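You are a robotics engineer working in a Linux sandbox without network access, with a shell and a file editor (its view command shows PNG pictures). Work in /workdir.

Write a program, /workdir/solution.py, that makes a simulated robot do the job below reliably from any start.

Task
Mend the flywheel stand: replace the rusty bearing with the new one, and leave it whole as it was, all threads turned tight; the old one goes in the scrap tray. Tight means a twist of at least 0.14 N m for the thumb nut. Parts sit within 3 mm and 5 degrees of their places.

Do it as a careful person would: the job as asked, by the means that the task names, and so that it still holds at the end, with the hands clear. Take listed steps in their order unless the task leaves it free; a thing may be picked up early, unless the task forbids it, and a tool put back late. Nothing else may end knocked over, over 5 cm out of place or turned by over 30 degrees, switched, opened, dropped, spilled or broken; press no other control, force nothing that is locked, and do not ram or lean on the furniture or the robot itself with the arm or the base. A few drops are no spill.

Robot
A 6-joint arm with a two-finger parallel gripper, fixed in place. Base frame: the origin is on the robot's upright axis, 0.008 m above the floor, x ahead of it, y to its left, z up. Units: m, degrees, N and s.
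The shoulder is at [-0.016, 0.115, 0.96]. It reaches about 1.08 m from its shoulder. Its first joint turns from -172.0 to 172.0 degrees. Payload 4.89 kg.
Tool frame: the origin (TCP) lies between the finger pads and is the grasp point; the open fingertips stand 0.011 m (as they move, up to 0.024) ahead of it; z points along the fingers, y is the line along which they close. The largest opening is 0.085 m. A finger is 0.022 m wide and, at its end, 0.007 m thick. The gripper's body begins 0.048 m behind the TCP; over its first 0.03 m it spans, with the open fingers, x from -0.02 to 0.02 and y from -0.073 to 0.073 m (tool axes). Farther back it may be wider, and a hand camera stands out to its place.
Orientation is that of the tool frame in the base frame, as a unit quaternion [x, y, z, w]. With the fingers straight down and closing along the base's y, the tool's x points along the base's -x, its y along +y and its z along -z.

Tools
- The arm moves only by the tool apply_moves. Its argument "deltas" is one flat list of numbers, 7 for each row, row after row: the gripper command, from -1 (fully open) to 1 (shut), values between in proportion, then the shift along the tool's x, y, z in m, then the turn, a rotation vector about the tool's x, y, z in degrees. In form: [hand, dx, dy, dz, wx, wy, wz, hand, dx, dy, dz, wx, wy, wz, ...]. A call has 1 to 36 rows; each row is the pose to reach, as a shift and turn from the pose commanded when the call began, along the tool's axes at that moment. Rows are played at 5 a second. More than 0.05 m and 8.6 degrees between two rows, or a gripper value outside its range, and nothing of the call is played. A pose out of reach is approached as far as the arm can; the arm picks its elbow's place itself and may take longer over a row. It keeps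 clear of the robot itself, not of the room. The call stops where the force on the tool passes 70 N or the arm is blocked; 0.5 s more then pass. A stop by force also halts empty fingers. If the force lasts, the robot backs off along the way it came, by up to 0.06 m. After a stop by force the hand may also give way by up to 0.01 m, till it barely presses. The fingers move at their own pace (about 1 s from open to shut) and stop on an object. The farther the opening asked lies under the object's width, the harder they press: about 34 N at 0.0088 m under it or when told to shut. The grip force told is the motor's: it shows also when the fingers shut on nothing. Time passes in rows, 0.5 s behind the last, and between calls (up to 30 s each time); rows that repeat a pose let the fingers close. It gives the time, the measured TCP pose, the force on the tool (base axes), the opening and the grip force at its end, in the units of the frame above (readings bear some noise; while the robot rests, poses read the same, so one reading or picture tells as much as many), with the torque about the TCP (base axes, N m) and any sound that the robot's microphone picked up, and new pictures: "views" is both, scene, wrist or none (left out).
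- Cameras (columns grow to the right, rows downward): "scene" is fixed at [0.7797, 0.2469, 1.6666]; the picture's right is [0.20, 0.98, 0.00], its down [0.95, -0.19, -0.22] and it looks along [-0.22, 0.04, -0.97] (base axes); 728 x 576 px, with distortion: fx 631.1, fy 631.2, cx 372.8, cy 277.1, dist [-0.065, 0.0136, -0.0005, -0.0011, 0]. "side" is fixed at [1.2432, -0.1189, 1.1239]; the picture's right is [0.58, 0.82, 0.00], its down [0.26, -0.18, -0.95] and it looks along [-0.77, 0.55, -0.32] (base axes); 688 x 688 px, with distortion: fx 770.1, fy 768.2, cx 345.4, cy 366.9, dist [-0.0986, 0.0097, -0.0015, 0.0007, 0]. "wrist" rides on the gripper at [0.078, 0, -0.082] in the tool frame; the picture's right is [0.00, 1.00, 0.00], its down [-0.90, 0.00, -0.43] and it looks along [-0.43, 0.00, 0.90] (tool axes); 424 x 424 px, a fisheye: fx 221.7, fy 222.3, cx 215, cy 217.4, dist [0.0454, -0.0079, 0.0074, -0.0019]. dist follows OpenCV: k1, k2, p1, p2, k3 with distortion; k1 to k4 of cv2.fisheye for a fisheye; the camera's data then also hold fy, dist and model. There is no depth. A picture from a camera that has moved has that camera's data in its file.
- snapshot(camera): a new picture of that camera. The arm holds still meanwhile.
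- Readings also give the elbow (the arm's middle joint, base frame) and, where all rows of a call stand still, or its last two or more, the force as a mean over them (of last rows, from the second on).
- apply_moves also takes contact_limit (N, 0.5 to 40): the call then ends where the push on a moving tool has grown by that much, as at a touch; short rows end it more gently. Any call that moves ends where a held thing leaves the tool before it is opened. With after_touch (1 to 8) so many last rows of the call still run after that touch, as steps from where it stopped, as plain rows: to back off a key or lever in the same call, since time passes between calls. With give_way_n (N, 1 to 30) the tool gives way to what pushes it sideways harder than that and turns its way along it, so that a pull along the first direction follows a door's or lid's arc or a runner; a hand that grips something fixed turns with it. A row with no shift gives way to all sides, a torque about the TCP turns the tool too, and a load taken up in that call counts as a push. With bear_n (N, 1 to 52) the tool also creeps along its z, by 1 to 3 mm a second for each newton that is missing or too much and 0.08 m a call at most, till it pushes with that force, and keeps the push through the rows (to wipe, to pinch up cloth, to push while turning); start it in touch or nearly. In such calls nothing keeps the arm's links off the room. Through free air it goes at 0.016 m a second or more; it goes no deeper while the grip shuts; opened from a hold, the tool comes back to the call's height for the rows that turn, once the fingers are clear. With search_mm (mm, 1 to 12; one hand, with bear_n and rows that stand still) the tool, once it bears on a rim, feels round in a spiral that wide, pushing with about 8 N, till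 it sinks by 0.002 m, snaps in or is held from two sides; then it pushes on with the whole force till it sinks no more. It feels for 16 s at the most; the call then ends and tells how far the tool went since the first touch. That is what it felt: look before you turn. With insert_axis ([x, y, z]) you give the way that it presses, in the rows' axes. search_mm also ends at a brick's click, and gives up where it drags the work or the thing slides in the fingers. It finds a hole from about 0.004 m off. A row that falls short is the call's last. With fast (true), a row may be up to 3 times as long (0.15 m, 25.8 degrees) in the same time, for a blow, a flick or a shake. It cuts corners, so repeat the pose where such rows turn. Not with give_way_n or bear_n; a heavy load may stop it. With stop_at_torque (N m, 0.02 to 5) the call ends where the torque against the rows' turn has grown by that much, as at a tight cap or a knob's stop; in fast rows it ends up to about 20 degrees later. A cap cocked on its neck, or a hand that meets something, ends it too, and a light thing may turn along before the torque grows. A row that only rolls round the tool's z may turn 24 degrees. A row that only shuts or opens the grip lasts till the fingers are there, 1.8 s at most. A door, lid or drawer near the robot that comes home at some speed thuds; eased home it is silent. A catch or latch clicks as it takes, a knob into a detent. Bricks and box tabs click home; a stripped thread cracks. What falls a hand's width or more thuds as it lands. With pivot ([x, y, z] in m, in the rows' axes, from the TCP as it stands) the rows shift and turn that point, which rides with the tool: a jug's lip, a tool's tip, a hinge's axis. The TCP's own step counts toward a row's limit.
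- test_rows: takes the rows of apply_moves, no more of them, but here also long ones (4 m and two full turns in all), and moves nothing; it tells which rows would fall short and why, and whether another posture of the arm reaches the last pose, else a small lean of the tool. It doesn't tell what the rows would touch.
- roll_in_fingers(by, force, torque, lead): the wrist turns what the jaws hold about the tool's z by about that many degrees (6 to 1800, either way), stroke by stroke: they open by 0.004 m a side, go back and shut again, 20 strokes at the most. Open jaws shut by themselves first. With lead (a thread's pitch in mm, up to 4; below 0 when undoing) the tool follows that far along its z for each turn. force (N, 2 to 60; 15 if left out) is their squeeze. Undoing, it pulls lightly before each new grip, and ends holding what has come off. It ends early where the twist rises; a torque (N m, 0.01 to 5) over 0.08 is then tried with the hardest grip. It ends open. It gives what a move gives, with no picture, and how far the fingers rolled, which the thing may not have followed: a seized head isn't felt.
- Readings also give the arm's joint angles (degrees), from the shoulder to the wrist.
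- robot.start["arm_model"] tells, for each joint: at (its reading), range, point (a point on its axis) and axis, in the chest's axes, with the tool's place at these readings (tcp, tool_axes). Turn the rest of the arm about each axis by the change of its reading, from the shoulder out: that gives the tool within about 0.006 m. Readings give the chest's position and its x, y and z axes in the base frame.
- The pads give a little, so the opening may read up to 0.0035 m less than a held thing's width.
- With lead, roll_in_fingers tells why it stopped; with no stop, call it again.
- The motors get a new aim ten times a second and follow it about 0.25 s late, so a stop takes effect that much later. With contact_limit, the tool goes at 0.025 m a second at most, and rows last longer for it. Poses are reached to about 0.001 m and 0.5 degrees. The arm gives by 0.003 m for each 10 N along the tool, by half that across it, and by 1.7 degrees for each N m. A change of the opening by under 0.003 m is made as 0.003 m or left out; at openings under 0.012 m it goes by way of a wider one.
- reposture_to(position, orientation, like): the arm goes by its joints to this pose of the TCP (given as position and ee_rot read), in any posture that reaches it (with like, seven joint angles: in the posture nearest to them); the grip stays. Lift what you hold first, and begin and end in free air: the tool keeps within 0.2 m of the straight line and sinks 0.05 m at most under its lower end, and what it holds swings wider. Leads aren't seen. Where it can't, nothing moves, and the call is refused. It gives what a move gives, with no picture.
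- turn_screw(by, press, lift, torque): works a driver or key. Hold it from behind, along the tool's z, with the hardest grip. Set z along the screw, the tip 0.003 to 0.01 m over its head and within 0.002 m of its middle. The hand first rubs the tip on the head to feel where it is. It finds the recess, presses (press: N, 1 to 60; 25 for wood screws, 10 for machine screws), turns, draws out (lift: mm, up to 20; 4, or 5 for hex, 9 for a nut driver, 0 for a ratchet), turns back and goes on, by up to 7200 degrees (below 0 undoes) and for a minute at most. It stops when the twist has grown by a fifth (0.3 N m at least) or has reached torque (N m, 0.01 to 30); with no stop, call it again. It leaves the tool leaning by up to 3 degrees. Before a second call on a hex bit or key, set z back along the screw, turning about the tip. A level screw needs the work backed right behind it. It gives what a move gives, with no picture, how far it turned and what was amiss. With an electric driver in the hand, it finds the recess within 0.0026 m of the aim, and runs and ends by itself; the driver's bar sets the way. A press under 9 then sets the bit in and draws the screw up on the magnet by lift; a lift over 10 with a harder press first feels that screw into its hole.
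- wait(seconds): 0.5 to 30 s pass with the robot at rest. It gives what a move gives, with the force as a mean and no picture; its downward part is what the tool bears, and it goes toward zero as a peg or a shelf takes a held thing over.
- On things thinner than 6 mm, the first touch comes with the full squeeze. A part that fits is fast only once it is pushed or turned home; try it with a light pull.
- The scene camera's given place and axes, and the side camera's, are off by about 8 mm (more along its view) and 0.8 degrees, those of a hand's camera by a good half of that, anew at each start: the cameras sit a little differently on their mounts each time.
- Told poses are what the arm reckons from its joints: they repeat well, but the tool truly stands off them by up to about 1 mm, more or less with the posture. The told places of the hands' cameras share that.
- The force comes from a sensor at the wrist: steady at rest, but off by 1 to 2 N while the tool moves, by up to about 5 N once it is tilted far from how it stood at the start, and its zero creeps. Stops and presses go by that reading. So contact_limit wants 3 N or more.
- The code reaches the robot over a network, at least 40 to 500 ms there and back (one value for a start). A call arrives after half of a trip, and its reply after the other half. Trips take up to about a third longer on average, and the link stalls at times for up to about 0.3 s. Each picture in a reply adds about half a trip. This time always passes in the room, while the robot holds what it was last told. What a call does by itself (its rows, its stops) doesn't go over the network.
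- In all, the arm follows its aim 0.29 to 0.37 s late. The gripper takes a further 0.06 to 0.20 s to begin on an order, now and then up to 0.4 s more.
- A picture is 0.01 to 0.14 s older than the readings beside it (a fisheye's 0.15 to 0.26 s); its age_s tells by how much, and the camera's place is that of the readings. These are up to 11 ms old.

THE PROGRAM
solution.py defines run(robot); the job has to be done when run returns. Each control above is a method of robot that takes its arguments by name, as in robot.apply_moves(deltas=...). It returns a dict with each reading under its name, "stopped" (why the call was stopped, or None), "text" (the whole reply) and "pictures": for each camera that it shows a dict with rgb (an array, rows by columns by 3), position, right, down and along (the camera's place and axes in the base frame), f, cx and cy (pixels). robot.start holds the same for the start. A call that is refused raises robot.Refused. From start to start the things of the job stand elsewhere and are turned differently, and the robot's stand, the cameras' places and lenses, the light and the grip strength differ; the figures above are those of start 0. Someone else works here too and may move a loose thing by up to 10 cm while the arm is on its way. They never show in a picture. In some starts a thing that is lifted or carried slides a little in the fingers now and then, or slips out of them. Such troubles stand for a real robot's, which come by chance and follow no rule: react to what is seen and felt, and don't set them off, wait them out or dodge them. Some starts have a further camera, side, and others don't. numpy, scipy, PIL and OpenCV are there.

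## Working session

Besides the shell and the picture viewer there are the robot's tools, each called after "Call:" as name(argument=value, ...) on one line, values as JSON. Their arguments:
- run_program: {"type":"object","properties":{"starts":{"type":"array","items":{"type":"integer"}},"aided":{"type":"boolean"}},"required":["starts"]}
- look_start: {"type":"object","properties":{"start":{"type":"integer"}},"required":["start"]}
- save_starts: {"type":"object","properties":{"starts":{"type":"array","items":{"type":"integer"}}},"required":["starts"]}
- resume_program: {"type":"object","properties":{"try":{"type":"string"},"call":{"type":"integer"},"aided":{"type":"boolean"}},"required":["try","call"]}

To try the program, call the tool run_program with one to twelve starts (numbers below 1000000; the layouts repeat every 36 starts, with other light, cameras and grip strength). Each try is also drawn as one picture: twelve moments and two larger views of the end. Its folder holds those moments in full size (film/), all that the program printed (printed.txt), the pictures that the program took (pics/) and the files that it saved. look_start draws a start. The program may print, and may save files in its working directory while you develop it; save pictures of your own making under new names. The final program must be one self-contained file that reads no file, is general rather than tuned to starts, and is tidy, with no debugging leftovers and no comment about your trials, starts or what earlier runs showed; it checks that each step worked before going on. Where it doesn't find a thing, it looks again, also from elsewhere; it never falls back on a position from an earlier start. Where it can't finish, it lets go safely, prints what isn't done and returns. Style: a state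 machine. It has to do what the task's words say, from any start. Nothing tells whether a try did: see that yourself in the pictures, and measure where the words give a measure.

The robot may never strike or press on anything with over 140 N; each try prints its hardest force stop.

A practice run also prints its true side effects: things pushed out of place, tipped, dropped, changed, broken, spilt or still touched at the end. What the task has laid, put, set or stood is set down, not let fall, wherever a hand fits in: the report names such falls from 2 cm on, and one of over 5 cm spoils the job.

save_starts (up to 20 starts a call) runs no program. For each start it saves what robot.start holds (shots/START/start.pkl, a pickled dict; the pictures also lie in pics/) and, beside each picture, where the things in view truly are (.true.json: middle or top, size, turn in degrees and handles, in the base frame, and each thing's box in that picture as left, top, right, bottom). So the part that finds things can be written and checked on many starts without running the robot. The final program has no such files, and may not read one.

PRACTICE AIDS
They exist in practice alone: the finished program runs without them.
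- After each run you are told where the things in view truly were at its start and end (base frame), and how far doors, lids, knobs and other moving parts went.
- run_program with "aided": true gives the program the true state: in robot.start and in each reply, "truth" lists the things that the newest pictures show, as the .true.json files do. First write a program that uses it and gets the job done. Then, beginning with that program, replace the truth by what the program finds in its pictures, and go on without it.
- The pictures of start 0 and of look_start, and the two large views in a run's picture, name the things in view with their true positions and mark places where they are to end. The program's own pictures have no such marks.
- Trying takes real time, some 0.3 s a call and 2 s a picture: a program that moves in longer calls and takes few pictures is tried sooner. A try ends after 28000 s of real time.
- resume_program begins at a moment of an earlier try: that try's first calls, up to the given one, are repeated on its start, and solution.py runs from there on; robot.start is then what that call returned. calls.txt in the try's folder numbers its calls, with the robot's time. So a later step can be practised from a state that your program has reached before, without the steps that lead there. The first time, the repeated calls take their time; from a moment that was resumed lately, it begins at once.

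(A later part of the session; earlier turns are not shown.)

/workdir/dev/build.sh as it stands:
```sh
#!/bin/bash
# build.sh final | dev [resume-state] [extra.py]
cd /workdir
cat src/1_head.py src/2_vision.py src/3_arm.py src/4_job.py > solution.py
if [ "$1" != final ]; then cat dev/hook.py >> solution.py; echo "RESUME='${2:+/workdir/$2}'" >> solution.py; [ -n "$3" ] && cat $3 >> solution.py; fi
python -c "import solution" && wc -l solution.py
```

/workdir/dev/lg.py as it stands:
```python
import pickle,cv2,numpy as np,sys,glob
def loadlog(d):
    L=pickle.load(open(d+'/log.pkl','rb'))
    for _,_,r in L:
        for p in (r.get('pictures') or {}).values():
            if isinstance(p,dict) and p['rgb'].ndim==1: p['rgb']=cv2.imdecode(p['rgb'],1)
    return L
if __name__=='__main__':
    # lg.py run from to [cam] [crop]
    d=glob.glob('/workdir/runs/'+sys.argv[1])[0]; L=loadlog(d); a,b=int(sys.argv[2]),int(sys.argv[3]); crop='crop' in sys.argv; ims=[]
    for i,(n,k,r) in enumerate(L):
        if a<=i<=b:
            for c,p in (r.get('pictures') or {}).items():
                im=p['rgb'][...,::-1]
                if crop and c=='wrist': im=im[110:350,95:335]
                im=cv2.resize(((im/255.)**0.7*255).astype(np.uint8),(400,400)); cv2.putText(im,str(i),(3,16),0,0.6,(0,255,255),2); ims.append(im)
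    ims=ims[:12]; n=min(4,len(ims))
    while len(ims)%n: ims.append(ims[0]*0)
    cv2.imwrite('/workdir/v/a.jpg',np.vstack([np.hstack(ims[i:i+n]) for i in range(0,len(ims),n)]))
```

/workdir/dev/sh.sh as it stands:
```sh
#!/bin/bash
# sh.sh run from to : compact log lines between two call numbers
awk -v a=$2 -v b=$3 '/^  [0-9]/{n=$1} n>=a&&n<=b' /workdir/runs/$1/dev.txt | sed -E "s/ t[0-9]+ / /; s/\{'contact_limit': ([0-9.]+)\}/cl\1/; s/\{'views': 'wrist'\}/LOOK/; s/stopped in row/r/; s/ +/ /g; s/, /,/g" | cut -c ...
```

Call:
resume_program(try="041_start49", call=142, aided=true)

```text
start 49: the program ran to its end; ended at 580 s after 61 calls; force stops 0; side effects: none; picture: runs/045_start49/film.png
truly, at the start (base frame, m): flywheel stand base middle [0.35, 0.802, 0.805], turned -16.0 degrees; new bearing middle [0.548, 0.765, 0.769], turned 128.0 degrees; brass flywheel middle [0.35, 0.802, 0.815], turned -16.0 degrees; thumb nut middle [0.35, 0.802, 0.84], turned -16.0 degrees; scrap top [0.174, 0.814, 0.768], turned -9.0 degrees
truly, at the end (base frame, m): 
truly, parts that move: pencil sharpener crank turns from 0 (shut) to 360 (open) degrees: 0 at the start, 0 to 0 on the way, 0 at the end; stapler arm turns from 0 (shut) to 9 (open) degrees: -0 at the start, -0 to -0 on the way, -0 at the end; pencil clamp slides from 0 (shut) to 20 (open) mm: 20 at the start, 20 to 20 on the way, 20 at the end; battery test button slides from 0 (shut) to 2 (open) mm: -0 at the start, -0 to -0 on the way, -0 at the end; calculator zero key slides from 0 (shut) to 2 (open) mm: -0 at the start, -0 to -0 on the way, -0 at the end
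fetch the flywheel
pull: the new bearing sticks on the spindle
False ['new bearing']
put on the bearing
press the bearing home
fetch the flywheel
```

```bash
cd /workdir && dev/sh.sh 045_start49 166 210 150
```

```text
 166 mv2 [349.8 802.3 830.9] [61. -0.2 -0.3] j6 0.2 F [-3.0,-6.1,28.3] Tz 0.02 w18.0 1.0 
 167 mv2 [350.5 801.9 829.7] [61. -0.3 -0. ] j6 0.1 F [-3.4,-7.4,33.6] Tz 0.01 w14.0 4.3 
 168 mv2 [350.4 802. 829.7] [61. -0.2 -0.1] j6 0.1 F [-4.0,-9.1,41.3] Tz 0.02 w14.0 3.4 
 169 mv9 [350.1 802.2 830.1] [61. 0. 0.] j6 0.1 F [-0.4,-0.4,0.9] Tz 0.01 w16.7 0.0 r 6: the held thing left the tool
 170 mv9 [350. 802.3 870.1] [61. 0.1 -0.1] j6 0.2 F [0.0,0.0,0.3] Tz 0.0 w16.7 0.0 
!! fetch the flywheel
 171 mv3 [349.7 802.3 898.3] [61. -0.1 -0.1] j6 0.2 F [0.4,-0.2,0.4] Tz 0.02 w16.7 0.1 
 172 mv1 [349.7 802.4 898.2] [61. 0.1 -0.1] j6 0.2 F [0.25,-0.24,0.57] Tz 0.01 w16.7 0.0 
 173 mv2 LOOK [349.7 802.4 898.3] [61. 0.1 -0.1] j6 0.2 F [0.26,-0.25,0.57] Tz 0.02 w16.7 0.1 
# stand [ 0.3499 0.8021 0.7636 163.771 0. 0. 0.9965 0. ] 
 174 mv3 [349.7 802.4 898.3] [61. 0.1 -0.1] j6 0.2 F [0.25,-0.29,0.58] Tz 0.02 w16.7 0.1 
 175 mv4 cl8 [349.6 802.1 883.4] [61. 0.1 -0.1] j6 0.2 F [0.0,-0.2,0.5] Tz 0.02 w16.7 0.0 
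 176 mv2 cl8 [349.4 802. 876.3] [61. 0.1 -0.1] j6 0.2 F [0.4,-0.6,0.8] Tz 0.03 w16.7 0.1 
 177 mv1 cl8 [350.6 802.2 872.1] [61. 0.1 -0.1] j6 0.1 F [0.4,0.0,0.6] Tz 0.02 w16.4 0.1 
 178 mv25 cl4.0 [350.3 802.2 829.9] [61. 0.1 -0.1] j6 0.1 F [0.8,0.0,1.3] Tz 0.02 w16.4 0.1 r 24: TOUCH
 179 mv1 [350.3 802. 841.4] [61. 0.1 -0.1] j6 0.1 F [0.0,-0.7,0.5] Tz 0.03 w16.7 0.2 
# feel 42.3
 180 mv4 [350.2 801.9 841.4] [61. 0.1 -0.1] j6 0.1 F [0.12,-0.65,0.52] Tz 0.02 w44.8 0.1 
 181 mv1 cl8 [350.3 802.1 844.6] [61. 0.1 -0.1] j6 0.1 F [0.1,-0.2,0.6] Tz 0.02 w44.8 0.0 
 182 mv2 cl8 [350.2 801.9 837.8] [61. 0.1 -0.1] j6 0.1 F [0.1,-0.6,0.9] Tz 0.03 w44.8 0.0 
 183 mv1 cl8 [350. 801.9 833.5] [61. 0.1 -0.1] j6 0.1 F [0.4,-0.5,0.8] Tz 0.02 w44.8 0.1 
 184 mv5 cl5 [350.1 802.1 820.7] [61. 0.1 -0.1] j6 0.1 F [-0.1,0.2,0.7] Tz 0.04 w44.8 0.0 
 185 mv6 [349.9 802.2 820.7] [61. 0.1 -0.1] j6 0.1 F [-0.74,0.48,0.91] Tz 0.07 w31.7 38.6 
 186 mv16 cl30 [350.5 802.6 881.9] [61. 0.1 -0.1] j6 0.1 F [0.0,-0.2,-15.2] Tz 0.01 w31.7 38.8 
 187 mv31 cl30 [348.8 802.4 821.2] [61. 0.1 -0.1] j6 0.2 F [-0.3,-0.4,-14.5] Tz 0.04 w31.7 38.6 
 188 mv3 [348.7 802.5 822.3] [61. 0.1 -0.1] j6 0.2 F [-0.08,-0.26,-1.57] Tz 0.01 w36.4 0.1 
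 189 mv7 [348.5 802.7 898. ] [61. 0.1 -0.1] j6 0.2 F [-0.2,-0.4,0.6] Tz 0.01 w36.4 0.1 
!! pull: the new bearing sticks on the spindle
!! False ['new bearing']
== fetch the new bearing call 189 real 67
!! put on the bearing
== put on the bearing call 189 real 67
!! press the bearing home
== press the bearing home call 189 real 67
 190 mv1 [349.7 801.6 898.6] [61. 0.1 -0.1] j6 0.1 F [-0.1,-0.2,0.6] Tz 0.01 w36.4 0.0 
 191 mv2 LOOK [349.6 801.7 898.6] [61. 0.1 -0.1] j6 0.1 F [-0.23,-0.41,0.71] Tz 0.01 w36.4 0.0 
# stand [ 0.3487 0.8024 0.7636 163.7169 0. 0. 0.9965 0. ] 
 192 mv4 [349.6 801.7 898.6] [61. 0.1 -0.1] j6 0.1 F [-0.29,-0.4,0.71] Tz 0.01 w17.6 0.0 
 193 mv4 cl8 [348.5 802.4 883.9] [61. 0.1 -0.1] j6 0.2 F [0.2,-0.2,0.9] Tz 0.02 w17.6 0.2 
 194 mv2 cl8 [348.6 802.4 876.6] [61. 0.1 -0.1] j6 0.2 F [0.3,-0.1,0.0] Tz 0.03 w17.6 0.0 
 195 mv1 cl8 [348.6 802.6 872.7] [61. 0.1 -0.1] j6 0.2 F [0.0,-0.7,0.7] Tz 0.02 w17.6 0.0 
 196 mv26 cl4.0 [348.6 802.1 830. ] [61. 0.1 -0.1] j6 0.2 F [0.2,-0.4,1.2] Tz 0.02 w17.6 0.0 r 25: TOUCH
 197 mv1 [348.5 802.3 841.9] [61. 0.1 -0.1] j6 0.2 F [0.0,0.0,0.3] Tz 0.0 w17.6 0.1 
# feel 42.4
 198 mv2 [348.4 802.3 837.3] [61. 0.1 -0.1] j6 0.2 F [0.1,-0.6,0.6] Tz 0.03 w17.6 0.0 
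 199 mv2 [348.5 802.4 834.2] [61. 0.1 -0.1] j6 0.2 F [-0.1,-0.6,0.9] Tz 0.02 w17.6 0.0 
 200 mv2 [348.6 802.3 830.3] [61. 0.1 -0.1] j6 0.2 F [0.2,-0.2,1.2] Tz 0.02 w17.6 0.2 
 201 mv2 [348.6 802.3 829.9] [61. -0.1 -0.1] j6 0.2 F [-0.6,-2.2,7.6] Tz 0.02 w17.6 0.1 
 202 mv9 [349.4 802. 866. ] [61. 0.1 -0.1] j6 0.2 F [-0.3,-0.2,0.0] Tz 0.02 w17.6 0.0 
!! fetch the flywheel
 203 snapshot {'camera': 'wrist'}
# end flywheel stand base None
# end new bearing None
# end brass flywheel None
# end thumb nut None
# end rusty bearing None
# end scrap tray None
# real 79 mount [ 0.001 0.0005 0.0041 -0.0236 -0.2978 -0.2476]
```

```bash
cd /workdir && dev/build.sh final && grep -n "truth\|pickle\|open(" solution.py | cut -c1-100; cp solution.py final_v5.py
```

```text
1499 solution.py
678:    def open(self, opening):
690:            self.open(width + 0.012)
698:        self.open(width + 0.011)
814:            self.arm.open(WIDE_OPEN)
963:        arm.open(opening)
1043:        arm.open(width + 0.013)
1056:        arm.open(0)
1126:        self.arm.open(self.arm.width + 0.005)
```

Call:
run_program(starts=[100,101,102,103,104,105,106,107,108,109,110,111])

```text
start 100: the program ran to its end; ended at 813 s after 273 calls; force stops 0; side effects: none; picture: runs/046_start100/film.png
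truly, at the start (base frame, m): flywheel stand base middle [0.201, 0.876, 0.8], turned -7.0 degrees; new bearing middle [0.384, 0.909, 0.766], turned 163.0 degrees; brass flywheel middle [0.201, 0.876, 0.809], turned -7.0 degrees; thumb nut middle [0.201, 0.876, 0.834], turned -141.0 degrees; scrap top [0.073, 0.867, 0.765], turned 8.0 degrees
truly, at the end (base frame, m): flywheel stand base middle [0.201, 0.876, 0.8], turned -7.0 degrees; new bearing middle [0.201, 0.876, 0.796], turned 173.0 degrees; brass flywheel middle [0.201, 0.876, 0.809], turned -6.0 degrees; thumb nut middle [0.201, 0.876, 0.833], turned 145.0 degrees; rusty bearing middle [0.072, 0.869, 0.77], turned -70.0 degrees; scrap top [0.073, 0.867, 0.765], turned 8.0 degrees
truly, parts that move: pencil sharpener crank turns from 0 (shut) to 360 (open) degrees: 0 at the start, 0 to 0 on the way, 0 at the end; stapler arm turns from 0 (shut) to 9 (open) degrees: -0 at the start, -0 to -0 on the way, -0 at the end; pencil clamp slides from 0 (shut) to 20 (open) mm: 20 at the start, 20 to 20 on the way, 20 at the end; battery test button slides from 0 (shut) to 2 (open) mm: -0 at the start, -0 to -0 on the way, -0 at the end
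Done: the new bearing is in, the nut is tight, the old bearing lies in the tray.

start 101: the program ran to its end; ended at 926 s after 272 calls; force stops 0; side effects: none; picture: runs/046_start101/film.png
truly, at the start (base frame, m): flywheel stand base middle [0.383, 0.738, 0.791], turned 3.0 degrees; new bearing middle [0.527, 0.677, 0.756], turned -73.0 degrees; brass flywheel middle [0.383, 0.738, 0.8], turned 3.0 degrees; thumb nut middle [0.383, 0.738, 0.825], turned -121.0 degrees; scrap top [0.25, 0.742, 0.755], turned 1.0 degrees
truly, at the end (base frame, m): flywheel stand base middle [0.383, 0.738, 0.791], turned 3.0 degrees; new bearing middle [0.383, 0.738, 0.787], turned -72.0 degrees; brass flywheel middle [0.383, 0.738, 0.8], turned 3.0 degrees; thumb nut middle [0.383, 0.738, 0.824], turned -86.0 degrees; rusty bearing middle [0.249, 0.74, 0.76], turned -48.0 degrees; scrap top [0.25, 0.742, 0.755], turned 1.0 degrees
truly, parts that move: pencil sharpener crank turns from 0 (shut) to 360 (open) degrees: 0 at the start, 0 to 0 on the way, 0 at the end; pencil clamp slides from 0 (shut) to 20 (open) mm: 20 at the start, 20 to 20 on the way, 20 at the end; stapler arm turns from 0 (shut) to 9 (open) degrees: -0 at the start, -0 to -0 on the way, -0 at the end; battery test button slides from 0 (shut) to 2 (open) mm: -0 at the start, -0 to -0 on the way, -0 at the end; calculator zero key slides from 0 (shut) to 2 (open) mm: -0 at the start, -0 to -0 on the way, -0 at the end; calculator one key slides from 0 (shut) to 2 (open) mm: -0 at the start, -0 to -0 on the way, -0 at the end; calculator point key slides from 0 (shut) to 2 (open) mm: -0 at the start, -0 to -0 on the way, -0 at the end
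Done: the new bearing is in, the nut is tight, the old bearing lies in the tray.

start 102: the program ran to its end; ended at 813 s after 268 calls; force stops 0; side effects: none; picture: runs/046_start102/film.png
truly, at the start (base frame, m): flywheel stand base middle [0.208, 0.758, 0.79], turned -16.0 degrees; new bearing middle [0.314, 0.703, 0.755], turned -124.0 degrees; brass flywheel middle [0.208, 0.758, 0.8], turned -16.0 degrees; thumb nut middle [0.208, 0.758, 0.825], turned 120.0 degrees; scrap top [0.057, 0.759, 0.755], turned 7.0 degrees
truly, at the end (base frame, m): flywheel stand base middle [0.207, 0.758, 0.79], turned -16.0 degrees; new bearing middle [0.207, 0.758, 0.786], turned -85.0 degrees; brass flywheel middle [0.207, 0.758, 0.8], turned -16.0 degrees; thumb nut middle [0.207, 0.758, 0.825], turned 42.0 degrees; rusty bearing middle [0.056, 0.76, 0.76], turned -78.0 degrees; scrap top [0.057, 0.759, 0.755], turned 7.0 degrees
truly, parts that move: stapler arm turns from 0 (shut) to 9 (open) degrees: -0 at the start, -0 to -0 on the way, -0 at the end; pencil sharpener crank turns from 0 (shut) to 360 (open) degrees: 0 at the start, 0 to 0 on the way, 0 at the end; filament printer switch turns from -11 (shut) to 11 (open) degrees: -11 at the start, -11 to -11 on the way, -11 at the end; filament printer start button slides from 0 (shut) to 2 (open) mm: -0 at the start, -0 to -0 on the way, -0 at the end; pencil clamp slides from 0 (shut) to 20 (open) mm: 20 at the start, 20 to 20 on the way, 20 at the end
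Done: the new bearing is in, the nut is tight, the old bearing lies in the tray.

start 103: the program ran to its end; ended at 837 s after 264 calls; force stops 0; side effects: none; picture: runs/046_start103/film.png
truly, at the start (base frame, m): flywheel stand base middle [0.51, 0.735, 0.805], turned 0.0 degrees; new bearing middle [0.415, 0.657, 0.769], turned 3.0 degrees; brass flywheel middle [0.51, 0.735, 0.814], turned 0.0 degrees; thumb nut middle [0.51, 0.735, 0.841], turned 125.0 degrees; scrap top [0.318, 0.701, 0.768], turned 4.0 degrees; scrap tray middle [0.318, 0.701, 0.773], turned 4.0 degrees; filament spool middle [0.104, 0.948, 0.82], turned 7.0 degrees
truly, at the end (base frame, m): flywheel stand base middle [0.51, 0.735, 0.805], turned 0.0 degrees; new bearing middle [0.51, 0.735, 0.8], turned 2.0 degrees; brass flywheel middle [0.51, 0.735, 0.814], turned 0.0 degrees; thumb nut middle [0.51, 0.735, 0.839], turned -22.0 degrees; rusty bearing middle [0.317, 0.701, 0.773], turned 44.0 degrees; scrap top [0.318, 0.701, 0.768], turned 4.0 degrees; scrap tray middle [0.318, 0.701, 0.773], turned 4.0 degrees; filament spool middle [0.104, 0.948, 0.82], turned 7.0 degrees
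truly, parts that move: pencil sharpener crank turns from 0 (shut) to 360 (open) degrees: 0 at the start, 0 to 0 on the way, 0 at the end; pencil clamp slides from 0 (shut) to 20 (open) mm: 20 at the start, 20 to 20 on the way, 20 at the end; stapler arm turns from 0 (shut) to 9 (open) degrees: -0 at the start, -0 to -0 on the way, -0 at the end; filament printer switch turns from -11 (shut) to 11 (open) degrees: -11 at the start, -11 to -11 on the way, -11 at the end; battery test button slides from 0 (shut) to 2 (open) mm: -0 at the start, -0 to -0 on the way, -0 at the end; filament printer start button slides from 0 (shut) to 2 (open) mm: -0 at the start, -0 to -0 on the way, -0 at the end; calculator zero key slides from 0 (shut) to 2 (open) mm: -0 at the start, -0 to -0 on the way, -0 at the end; calculator one key slides from 0 (shut) to 2 (open) mm: -0 at the start, -0 to -0 on the way, -0 at the end
Done: the new bearing is in, the nut is tight, the old bearing lies in the tray.

start 104: the program ran to its end; ended at 784 s after 264 calls; force stops 0; side effects: none; picture: runs/046_start104/film.png
truly, at the start (base frame, m): flywheel stand base middle [0.415, 0.768, 0.801], turned -6.0 degrees; new bearing middle [0.546, 0.731, 0.766], turned -160.0 degrees; brass flywheel middle [0.415, 0.768, 0.811], turned -6.0 degrees; thumb nut middle [0.415, 0.768, 0.838], turned -60.0 degrees; scrap top [0.277, 0.822, 0.766], turned -43.0 degrees
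truly, at the end (base frame, m): flywheel stand base middle [0.415, 0.768, 0.801], turned -6.0 degrees; new bearing middle [0.415, 0.768, 0.797], turned -152.0 degrees; brass flywheel middle [0.415, 0.768, 0.811], turned -6.0 degrees; thumb nut middle [0.415, 0.768, 0.836], turned 123.0 degrees; rusty bearing middle [0.276, 0.822, 0.771], turned 74.0 degrees; scrap top [0.277, 0.822, 0.766], turned -43.0 degrees
truly, parts that move: stapler arm turns from 0 (shut) to 9 (open) degrees: -0 at the start, -0 to -0 on the way, -0 at the end; pencil sharpener crank turns from 0 (shut) to 360 (open) degrees: 0 at the start, 0 to 0 on the way, 0 at the end; filament printer switch turns from -11 (shut) to 11 (open) degrees: -11 at the start, -11 to -11 on the way, -11 at the end; filament printer start button slides from 0 (shut) to 2 (open) mm: -0 at the start, -0 to -0 on the way, -0 at the end; pencil clamp slides from 0 (shut) to 20 (open) mm: 20 at the start, 20 to 20 on the way, 20 at the end
Done: the new bearing is in, the nut is tight, the old bearing lies in the tray.

start 105: the program ran to its end; ended at 866 s after 278 calls; force stops 0; side effects: none; picture: runs/046_start105/film.png
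truly, at the start (base frame, m): flywheel stand base middle [0.167, 0.759, 0.798], turned -1.0 degrees; new bearing middle [0.266, 0.822, 0.762], turned -100.0 degrees; brass flywheel middle [0.167, 0.759, 0.808], turned -1.0 degrees; thumb nut middle [0.167, 0.759, 0.833], turned -169.0 degrees; scrap top [0.007, 0.78, 0.761], turned -3.0 degrees
truly, at the end (base frame, m): flywheel stand base middle [0.167, 0.759, 0.798], turned -1.0 degrees; new bearing middle [0.167, 0.759, 0.794], turned -74.0 degrees; brass flywheel middle [0.167, 0.759, 0.808], turned -2.0 degrees; thumb nut middle [0.167, 0.759, 0.833], turned -7.0 degrees; rusty bearing middle [0.006, 0.781, 0.766], turned -76.0 degrees; scrap top [0.007, 0.78, 0.761], turned -3.0 degrees
truly, parts that move: stapler arm turns from 0 (shut) to 9 (open) degrees: -0 at the start, -0 to -0 on the way, -0 at the end; pencil sharpener crank turns from 0 (shut) to 360 (open) degrees: 0 at the start, 0 to 0 on the way, 0 at the end; filament printer switch turns from -11 (shut) to 11 (open) degrees: -11 at the start, -11 to -11 on the way, -11 at the end; filament printer start button slides from 0 (shut) to 2 (open) mm: -0 at the start, -0 to -0 on the way, -0 at the end; pencil clamp slides from 0 (shut) to 20 (open) mm: 20 at the start, 20 to 20 on the way, 20 at the end; print head slides from -100 (shut) to 100 (open) mm: 85 at the start, 85 to 85 on the way, 85 at the end; battery test button slides from 0 (shut) to 2 (open) mm: -0 at the start, -0 to -0 on the way, -0 at the end
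Done: the new bearing is in, the nut is tight, the old bearing lies in the tray.

start 106: the program ran to its end; ended at 1228 s after 464 calls; force stops 0; side effects: none; picture: runs/046_start106/film.png
truly, at the start (base frame, m): flywheel stand base middle [0.344, 0.702, 0.791], turned 0.0 degrees; new bearing middle [0.531, 0.823, 0.756], turned -72.0 degrees; brass flywheel middle [0.344, 0.702, 0.8], turned 0.0 degrees; thumb nut middle [0.344, 0.702, 0.824], turned 0.0 degrees; scrap top [0.186, 0.736, 0.755], turned -34.0 degrees
truly, at the end (base frame, m): flywheel stand base middle [0.344, 0.702, 0.791], turned 0.0 degrees; new bearing middle [0.531, 0.823, 0.756], turned -72.0 degrees; brass flywheel middle [0.368, 0.829, 0.768], turned 3.0 degrees; thumb nut middle [0.492, 0.672, 0.759], turned -14.0 degrees; rusty bearing middle [0.185, 0.736, 0.76], turned 87.0 degrees; scrap top [0.186, 0.736, 0.755], turned -34.0 degrees
truly, parts that move: stapler arm turns from 0 (shut) to 9 (open) degrees: -0 at the start, -0 to -0 on the way, -0 at the end; pencil sharpener crank turns from 0 (shut) to 360 (open) degrees: 0 at the start, 0 to 0 on the way, 0 at the end; filament printer switch turns from -11 (shut) to 11 (open) degrees: -11 at the start, -11 to -11 on the way, -11 at the end; filament printer start button slides from 0 (shut) to 2 (open) mm: -0 at the start, -0 to -0 on the way, -0 at the end; pencil clamp slides from 0 (shut) to 20 (open) mm: 20 at the start, 20 to 20 on the way, 20 at the end
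fetch the new bearing: the new bearing cannot be made out
fetch the new bearing: the new bearing is no longer where it was
fetch the new bearing: a move was stopped (stopped in row 14: the force on the tool changed by as much as was asked; the commanded pose now lies on the row's line, as far along as the tool got)
fetch the new bearing: the new bearing cannot be made out
fetch the new bearing: the new bearing cannot be made out
fetch the new bearing: the new bearing cannot be made out
fetch the new bearing: a move was stopped (stopped in row 14: the force on the tool changed by as much as was asked; the commanded pose now lies on the row's line, as far along as the tool got)
fetch the new bearing: a move was stopped (stopped in row 14: the force on the tool changed by as much as was asked; the commanded pose now lies on the row's line, as far along as the tool got)
fetch the new bearing: a move was stopped (stopped in row 3: the force on the tool changed by as much as was asked; the commanded pose now lies on the row's line, as far along as the tool got)
fetch the new bearing: the new bearing cannot be made out
Not done:
- fetch the new bearing
- put on the bearing
- press the bearing home
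- fetch the flywheel
- put on the flywheel
- check the flywheel
- align the flywheel
- fetch the nut
- put on the nut
- tighten the nut
- check the nut
- check the scrap again

start 107: the program ran to its end; ended at 2438 s after 1055 calls; force stops 0; side effects: none; picture: runs/046_start107/film.png
truly, at the start (base frame, m): flywheel stand base middle [0.691, 0.568, 0.793], turned -18.0 degrees; new bearing middle [0.567, 0.454, 0.759], turned 73.0 degrees; brass flywheel middle [0.691, 0.568, 0.802], turned -18.0 degrees; thumb nut middle [0.691, 0.568, 0.827], turned 77.0 degrees; scrap top [0.498, 0.607, 0.758], turned 67.0 degrees
truly, at the end (base frame, m): flywheel stand base middle [0.691, 0.568, 0.793], turned -18.0 degrees; brass flywheel middle [0.691, 0.568, 0.802], turned -18.0 degrees; thumb nut middle [0.749, 0.435, 0.762], turned -114.0 degrees; rusty bearing middle [0.499, 0.608, 0.763], turned -75.0 degrees; scrap top [0.498, 0.607, 0.758], turned 67.0 degrees
truly, parts that move: stapler arm turns from 0 (shut) to 9 (open) degrees: -0 at the start, -0 to -0 on the way, -0 at the end; pencil sharpener crank turns from 0 (shut) to 360 (open) degrees: 0 at the start, 0 to 0 on the way, 0 at the end; pencil clamp slides from 0 (shut) to 20 (open) mm: 20 at the start, 20 to 20 on the way, 20 at the end; filament printer switch turns from -11 (shut) to 11 (open) degrees: -11 at the start, -11 to -11 on the way, -11 at the end; filament printer start button slides from 0 (shut) to 2 (open) mm: -0 at the start, -0 to -0 on the way, -0 at the end; battery test button slides from 0 (shut) to 2 (open) mm: -0 at the start, -0 to -0 on the way, -0 at the end; pens drawer slides from 0 (shut) to 404 (open) mm: 26 at the start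, 26 to 26 on the way, 26 at the end; calculator zero key slides from 0 (shut) to 2 (open) mm: -0 at the start, -0 to -0 on the way, -0 at the end
fetch the nut: the thumb nut cannot be made out
fetch the nut: the thumb nut cannot be made out
fetch the nut: the thumb nut cannot be made out
fetch the nut: the thumb nut is nowhere to be seen
fetch the nut: the thumb nut is nowhere to be seen
fetch the nut: the thumb nut is nowhere to be seen
fetch the nut: the thumb nut is nowhere to be seen
fetch the nut: the thumb nut is nowhere to be seen
fetch the nut: the thumb nut cannot be made out
fetch the nut: the thumb nut cannot be made out
Not done:
- fetch the nut
- put on the nut
- tighten the nut
- check the nut
- check the scrap again

start 108: the program ran to its end; ended at 858 s after 292 calls; force stops 0; side effects: none; picture: runs/046_start108/film.png
truly, at the start (base frame, m): flywheel stand base middle [0.813, 0.402, 0.791], turned -61.0 degrees; new bearing middle [0.835, 0.176, 0.757], turned 51.0 degrees; brass flywheel middle [0.813, 0.402, 0.8], turned -61.0 degrees; thumb nut middle [0.813, 0.402, 0.826], turned 62.0 degrees; scrap top [0.638, 0.463, 0.756], turned -56.0 degrees
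truly, at the end (base frame, m): flywheel stand base middle [0.813, 0.402, 0.791], turned -61.0 degrees; new bearing middle [0.813, 0.403, 0.787], turned 67.0 degrees; brass flywheel middle [0.814, 0.403, 0.8], turned -64.0 degrees; thumb nut middle [0.813, 0.402, 0.825], turned -84.0 degrees; rusty bearing middle [0.637, 0.463, 0.761], turned -134.0 degrees; scrap top [0.639, 0.463, 0.756], turned -56.0 degrees
truly, parts that move: stapler arm turns from 0 (shut) to 9 (open) degrees: -0 at the start, -0 to -0 on the way, -0 at the end; pencil sharpener crank turns from 0 (shut) to 360 (open) degrees: 0 at the start, 0 to 0 on the way, 0 at the end; pencil clamp slides from 0 (shut) to 20 (open) mm: 20 at the start, 20 to 20 on the way, 20 at the end; filament printer switch turns from -11 (shut) to 11 (open) degrees: -11 at the start, -11 to -11 on the way, -11 at the end; filament printer start button slides from 0 (shut) to 2 (open) mm: -0 at the start, -0 to -0 on the way, -0 at the end; battery test button slides from 0 (shut) to 2 (open) mm: -0 at the start, -0 to -0 on the way, -0 at the end; calculator zero key slides from 0 (shut) to 2 (open) mm: -0 at the start, -0 to -0 on the way, -0 at the end; calculator one key slides from 0 (shut) to 2 (open) mm: -0 at the start, -0 to -0 on the way, -0 at the end
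take off the flywheel: a part slipped out of the fingers
Done: the new bearing is in, the nut is tight, the old bearing lies in the tray.

start 109: the program ran to its end; ended at 953 s after 289 calls; force stops 0; side effects: none; picture: runs/046_start109/film.png
truly, at the start (base frame, m): flywheel stand base middle [0.251, 0.88, 0.8], turned 13.0 degrees; new bearing middle [0.417, 0.846, 0.765], turned -154.0 degrees; brass flywheel middle [0.251, 0.88, 0.809], turned 13.0 degrees; thumb nut middle [0.251, 0.88, 0.834], turned 94.0 degrees; scrap top [0.108, 0.889, 0.765], turned -11.0 degrees
truly, at the end (base frame, m): flywheel stand base middle [0.25, 0.88, 0.8], turned 13.0 degrees; new bearing middle [0.25, 0.88, 0.796], turned -144.0 degrees; brass flywheel middle [0.251, 0.88, 0.809], turned 10.0 degrees; thumb nut middle [0.25, 0.88, 0.833], turned -89.0 degrees; rusty bearing middle [0.107, 0.89, 0.769], turned -67.0 degrees; scrap top [0.108, 0.889, 0.765], turned -11.0 degrees
truly, parts that move: stapler arm turns from 0 (shut) to 9 (open) degrees: -0 at the start, -0 to -0 on the way, -0 at the end; pencil sharpener crank turns from 0 (shut) to 360 (open) degrees: 0 at the start, 0 to 0 on the way, 0 at the end; filament printer start button slides from 0 (shut) to 2 (open) mm: -0 at the start, -0 to -0 on the way, -0 at the end; filament printer switch turns from -11 (shut) to 11 (open) degrees: -11 at the start, -11 to -11 on the way, -11 at the end; pencil clamp slides from 0 (shut) to 20 (open) mm: 20 at the start, 20 to 20 on the way, 20 at the end; battery test button slides from 0 (shut) to 2 (open) mm: -0 at the start, -0 to -0 on the way, -0 at the end; pens drawer slides from 0 (shut) to 404 (open) mm: 0 at the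 start, 0 to 0 on the way, 0 at the end
pull the old bearing: a part slipped out of the fingers
Done: the new bearing is in, the nut is tight, the old bearing lies in the tray.

start 110: the program ran to its end; ended at 852 s after 265 calls; force stops 0; side effects: none; picture: runs/046_start110/film.png
truly, at the start (base frame, m): flywheel stand base middle [0.391, 0.703, 0.807], turned -9.0 degrees; new bearing middle [0.54, 0.683, 0.771], turned -54.0 degrees; brass flywheel middle [0.391, 0.703, 0.816], turned -9.0 degrees; thumb nut middle [0.391, 0.703, 0.841], turned -9.0 degrees; scrap top [0.218, 0.754, 0.77], turned -4.0 degrees; scrap tray middle [0.218, 0.754, 0.775], turned -4.0 degrees
truly, at the end (base frame, m): flywheel stand base middle [0.391, 0.703, 0.807], turned -9.0 degrees; new bearing middle [0.391, 0.703, 0.803], turned -45.0 degrees; brass flywheel middle [0.391, 0.704, 0.816], turned -9.0 degrees; thumb nut middle [0.391, 0.703, 0.841], turned -128.0 degrees; rusty bearing middle [0.218, 0.756, 0.775], turned 22.0 degrees; scrap top [0.218, 0.754, 0.77], turned -4.0 degrees; scrap tray middle [0.218, 0.754, 0.775], turned -4.0 degrees
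truly, parts that move: pencil sharpener crank turns from 0 (shut) to 360 (open) degrees: 0 at the start, 0 to 0 on the way, 0 at the end; stapler arm turns from 0 (shut) to 9 (open) degrees: -0 at the start, -0 to -0 on the way, -0 at the end; pencil clamp slides from 0 (shut) to 20 (open) mm: 20 at the start, 20 to 20 on the way, 20 at the end
Done: the new bearing is in, the nut is tight, the old bearing lies in the tray.

start 111: the program ran to its end; ended at 1046 s after 309 calls; force stops 0; side effects: none; picture: runs/046_start111/film.png
truly, at the start (base frame, m): flywheel stand base middle [0.596, 0.623, 0.809], turned -25.0 degrees; new bearing middle [0.758, 0.489, 0.774], turned -179.0 degrees; brass flywheel middle [0.596, 0.623, 0.819], turned -25.0 degrees; thumb nut middle [0.596, 0.623, 0.843], turned -25.0 degrees; scrap top [0.456, 0.731, 0.773], turned -31.0 degrees
truly, at the end (base frame, m): flywheel stand base middle [0.596, 0.623, 0.809], turned -25.0 degrees; new bearing middle [0.596, 0.623, 0.805], turned -165.0 degrees; brass flywheel middle [0.596, 0.624, 0.819], turned -25.0 degrees; thumb nut middle [0.596, 0.623, 0.843], turned 158.0 degrees; rusty bearing middle [0.457, 0.733, 0.778], turned -96.0 degrees; scrap top [0.457, 0.731, 0.773], turned -31.0 degrees
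truly, parts that move: stapler arm turns from 0 (shut) to 9 (open) degrees: -0 at the start, -0 to -0 on the way, -0 at the end; pencil sharpener crank turns from 0 (shut) to 360 (open) degrees: 0 at the start, 0 to 0 on the way, 0 at the end; filament printer start button slides from 0 (shut) to 2 (open) mm: -0 at the start, -0 to -0 on the way, -0 at the end; filament printer switch turns from -11 (shut) to 11 (open) degrees: -11 at the start, -11 to -11 on the way, -11 at the end; pencil clamp slides from 0 (shut) to 20 (open) mm: 20 at the start, 20 to 20 on the way, 20 at the end; pens drawer slides from 0 (shut) to 404 (open) mm: 0 at the start, 0 to 0 on the way, 0 at the end; battery test button slides from 0 (shut) to 2 (open) mm: -0 at the start, -0 to -0 on the way, -0 at the end; calculator zero key slides from 0 (shut) to 2 (open) mm: -0 at the start, -0 to -0 on the way, -0 at the end
put on the flywheel: the flywheel has slid in the fingers
Done: the new bearing is in, the nut is tight, the old bearing lies in the tray.
```

View /workdir/runs/046_start106/film.png

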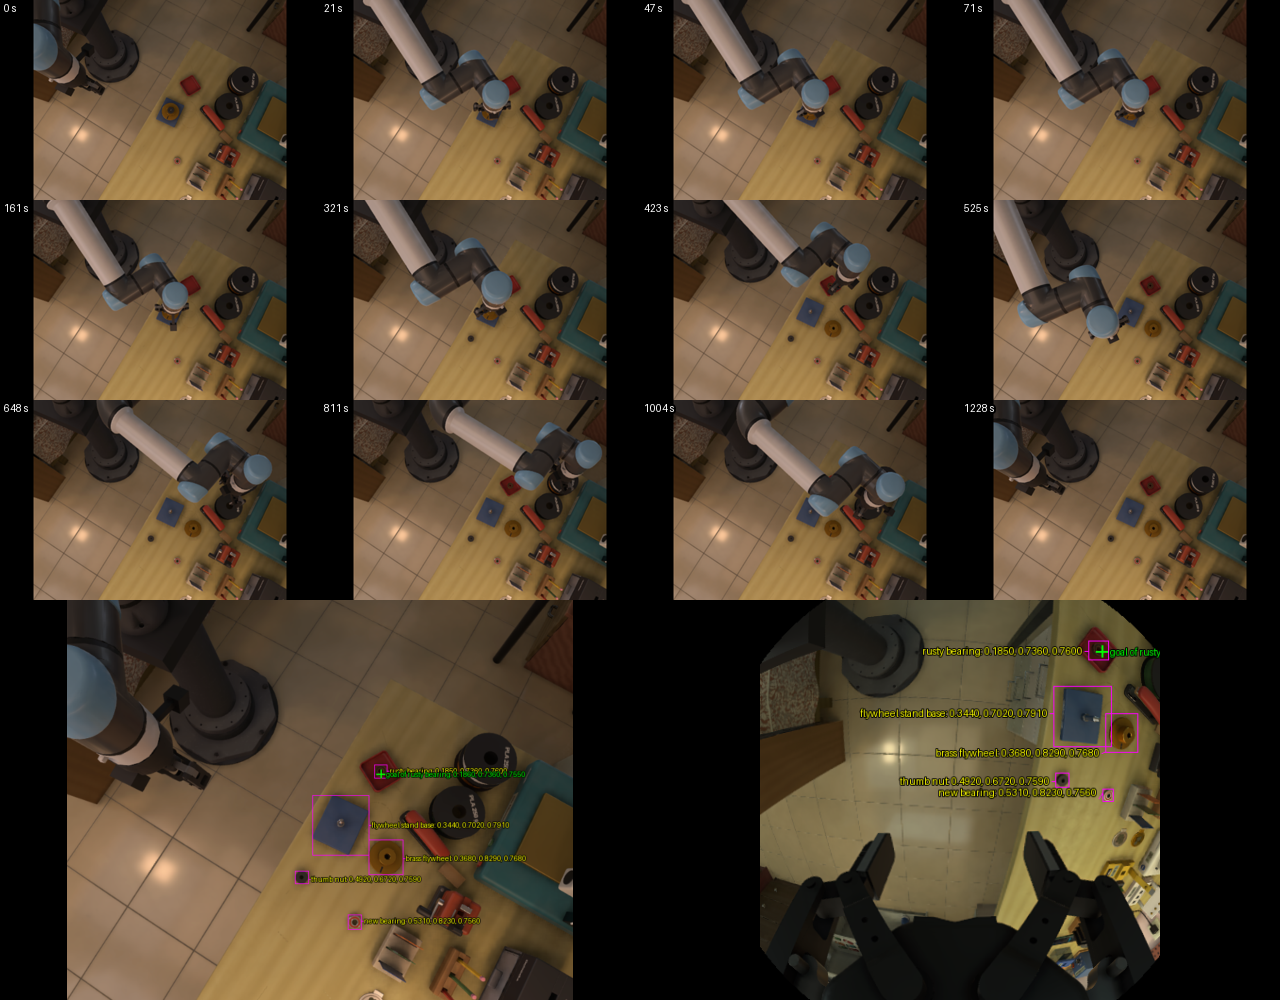

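```bash
cd /workdir; ls runs/046_start106 runs/046_start106/film; ls runs/046_start106/pics | head -8; ls runs/046_start106/pics | grep png | tr '\n' ' ' | sed 's/_wrist.png//g' | cut -c1-900; sed -n 112,118p runs/046_start106/calls.txt | cut -c1-250; cat dev/pick.py; cat dev/rp.py
```

```text
runs/046_start106:
calls.txt
film
film.png
pics
printed.txt
solution.py

runs/046_start106/film:
00_0s.png
01_21s.png
02_47s.png
03_71s.png
04_161s.png
05_321s.png
06_423s.png
07_525s.png
08_648s.png
09_811s.png
10_1004s.png
11_1228s.png
000_scene.json
000_scene.png
000_side.json
000_side.png
000_wrist.json
000_wrist.png
001_scene.json
001_scene.png
000_scene.png 000_side.png 000 001_scene.png 003 006 008 011 015 018 041 044 046 049 082 084 087 088 090 113 115 134 139 140 145 147 149 150 154 156 158 159 161 163 165 166 169 171 173 174 176 179 181 184 185 188 190 192 193_scene.png 194_side.png 196 198 201 203 206 207 210 212 214 215 217 220 222 223 225 227 229 237 241 243 245 246 248 251 253 261 263 265 266 269 271 273 274 277 279 281 282 286 288 290 291 293 295 297 298 300 302 305 307 309 310 312 314 316 317 319 321 323 324 328 330 332 333 336 338 340 341 345 347 349 350 353 355 357 358 361 364 366 367 369 371 373 374 376 378 380 381 385 387 389 390 392 394 396 397 400 402 404 405 408 410 412 413 415 417 419 427 429 431 432 436 438 440 441 444 446 448 456 458 460 469 471 473 474 476 478 480 481 483 486 488 489 491 493 495 496 499 501 503 504 
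112 410.4 s apply_moves
113 411.9 s apply_moves
114 414.5 s apply_moves
115 417.4 s apply_moves
116 418.6 s apply_moves
117 419.8 s apply_moves
118 422.8 s apply_moves
# pick.py run i j k ... : those pictures of a log (index = call - offset)
import sys; from lg import *
d=glob.glob('/workdir/runs/'+sys.argv[1])[0]; L=pickle.load(open(d+'/log.pkl','rb')); ims=[]
for i in map(int,sys.argv[2:]):
    while not (L[i][2].get('pictures') or {}).get('wrist'): i+=1
    im=cv2.imdecode(L[i][2]['pictures']['wrist']['rgb'],1)[60:360,65:365,::-1]
    im=cv2.resize(((im/255.)**0.7*255).astype(np.uint8),(400,400)); cv2.putText(im,str(i),(3,16),0,0.6,(0,255,255),2); ims.append(im)
n=min(3,len(ims))
while len(ims)%n: ims.append(ims[0]*0)
cv2.imwrite('/workdir/v/a.jpg',np.vstack([np.hstack(ims[i:i+n]) for i in range(0,len(ims),n)]))
import sys,glob,re,pickle,time; sys.path.insert(0,'/workdir/dev')
from lg import loadlog
exec(''.join(open(f).read() for f in sorted(glob.glob('/workdir/src/*.py')))+open('/workdir/dev/hook.py').read())
np.set_printoptions(precision=1,suppress=True,linewidth=170)
class Fake:
    def __init__(s,r): s.start=r
    def apply_moves(s,**k): return s.start
def arm_at(r,m):
    a=Arm(Fake(r)); a.mount=m; return a
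def last_state(d):
    f=max(glob.glob(d+'/state*.pkl'),key=lambda f:int(f.split('state')[-1][:-4])); n,j,a=pickle.load(open(f,'rb')); return _dec(j),a
def events(d,tag):
    n=0
    for l in open(d+'/dev.txt'):
        if re.match(r'  \d+ ',l): n=int(l.split()[0])
        elif l.startswith(tag): yield n,l
def part_in(l): return [p for p in (OLD,NEW,WHEEL,NUT) if p.name in l][0]
def true_pose(r,part,s):
    for t in r.get('truth') or []:
        if t['name']==_N.get(part.name,part.name): return pose_of([*t['centre'][:2],t['centre'][2]-part.height*s/2],scale=s),t['tilt']
    return None,None
def overlay(v,solids,pose,half=50,out=400,label=''):
    c=v.project(place(pose,np.array([0,0,solids[-1].high/2]))).round().astype(int); k=out/(2*half)
    im=cv2.warpAffine(v.rgb[...,::-1],np.array([[k,0,-k*(c[0]-half)],[0,k,-k*(c[1]-half)]],float),(out,out),flags=cv2.INTER_CUBIC); im=((im.clip(0,255)/255)**0.6*255).astype(np.uint8)
    for p in v.project(place(pose,silhouette(v,solids,pose)[0])):
        cv2.circle(im,tuple(np.rint((p-c+half)*k).astype(int)),1,(0,255,0) if v.shows(p[None,None])[0,0] else (255,0,0),-1)
    cv2.putText(im,label,(3,14),0,0.5,(0,255,255),1); return im
def sheet(ims,n):
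    ims=list(ims)
    while len(ims)%n: ims.append(ims[0]*0)
    cv2.imwrite('/workdir/v/a.jpg',np.vstack([np.hstack(ims[i:i+n]) for i in range(0,len(ims),n)]))
PARTS=_P; dec=_dec; NAMES=_N
```

View /workdir/runs/046_start107/film.png

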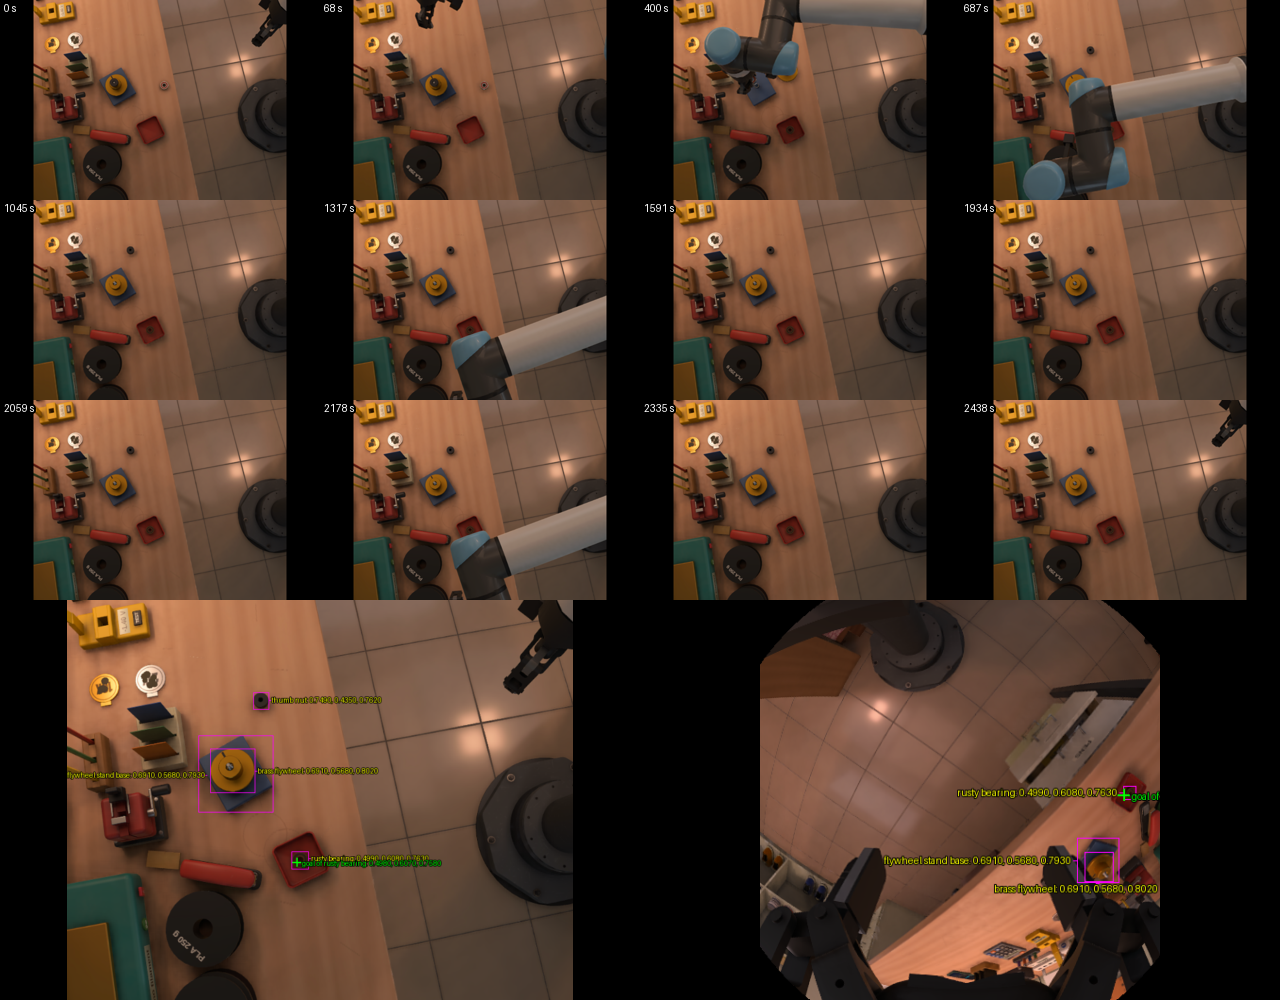

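```bash
cd /workdir && cat runs/046_start106/pics/041_wrist.json | tr -d ' \n' | cut -c1-600; echo; cat dev/lg.py; ls shots | wc -l; ls runs/*/log.pkl | wc -l; nproc; free -g | head -2
```

```text
{"position":[0.1539,0.6777,1.0335],"right":[-0.9447,0.3279,0.0029],"down":[0.2978,0.8543,0.426],"along":[0.1373,0.4034,-0.9047],"f":221.7,"cx":215.0,"cy":217.4,"fy":222.3,"dist":[0.0454,-0.0079,0.0074,-0.0019],"model":"fisheye","age_s":0.189}

import pickle,cv2,numpy as np,sys,glob
def loadlog(d):
    L=pickle.load(open(d+'/log.pkl','rb'))
    for _,_,r in L:
        for p in (r.get('pictures') or {}).values():
            if isinstance(p,dict) and p['rgb'].ndim==1: p['rgb']=cv2.imdecode(p['rgb'],1)
    return L
if __name__=='__main__':
    # lg.py run from to [cam] [crop]
    d=glob.glob('/workdir/runs/'+sys.argv[1])[0]; L=loadlog(d); a,b=int(sys.argv[2]),int(sys.argv[3]); crop='crop' in sys.argv; ims=[]
    for i,(n,k,r) in enumerate(L):
        if a<=i<=b:
            for c,p in (r.get('pictures') or {}).items():
                im=p['rgb'][...,::-1]
                if crop and c=='wrist': im=im[110:350,95:335]
                im=cv2.resize(((im/255.)**0.7*255).astype(np.uint8),(400,400)); cv2.putText(im,str(i),(3,16),0,0.6,(0,255,255),2); ims.append(im)
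    ims=ims[:12]; n=min(4,len(ims))
    while len(ims)%n: ims.append(ims[0]*0)
    cv2.imwrite('/workdir/v/a.jpg',np.vstack([np.hstack(ims[i:i+n]) for i in range(0,len(ims),n)]))
40
94
2
               total        used        free      shared  buff/cache   available
Mem:               3           0           3           0           0           3
```

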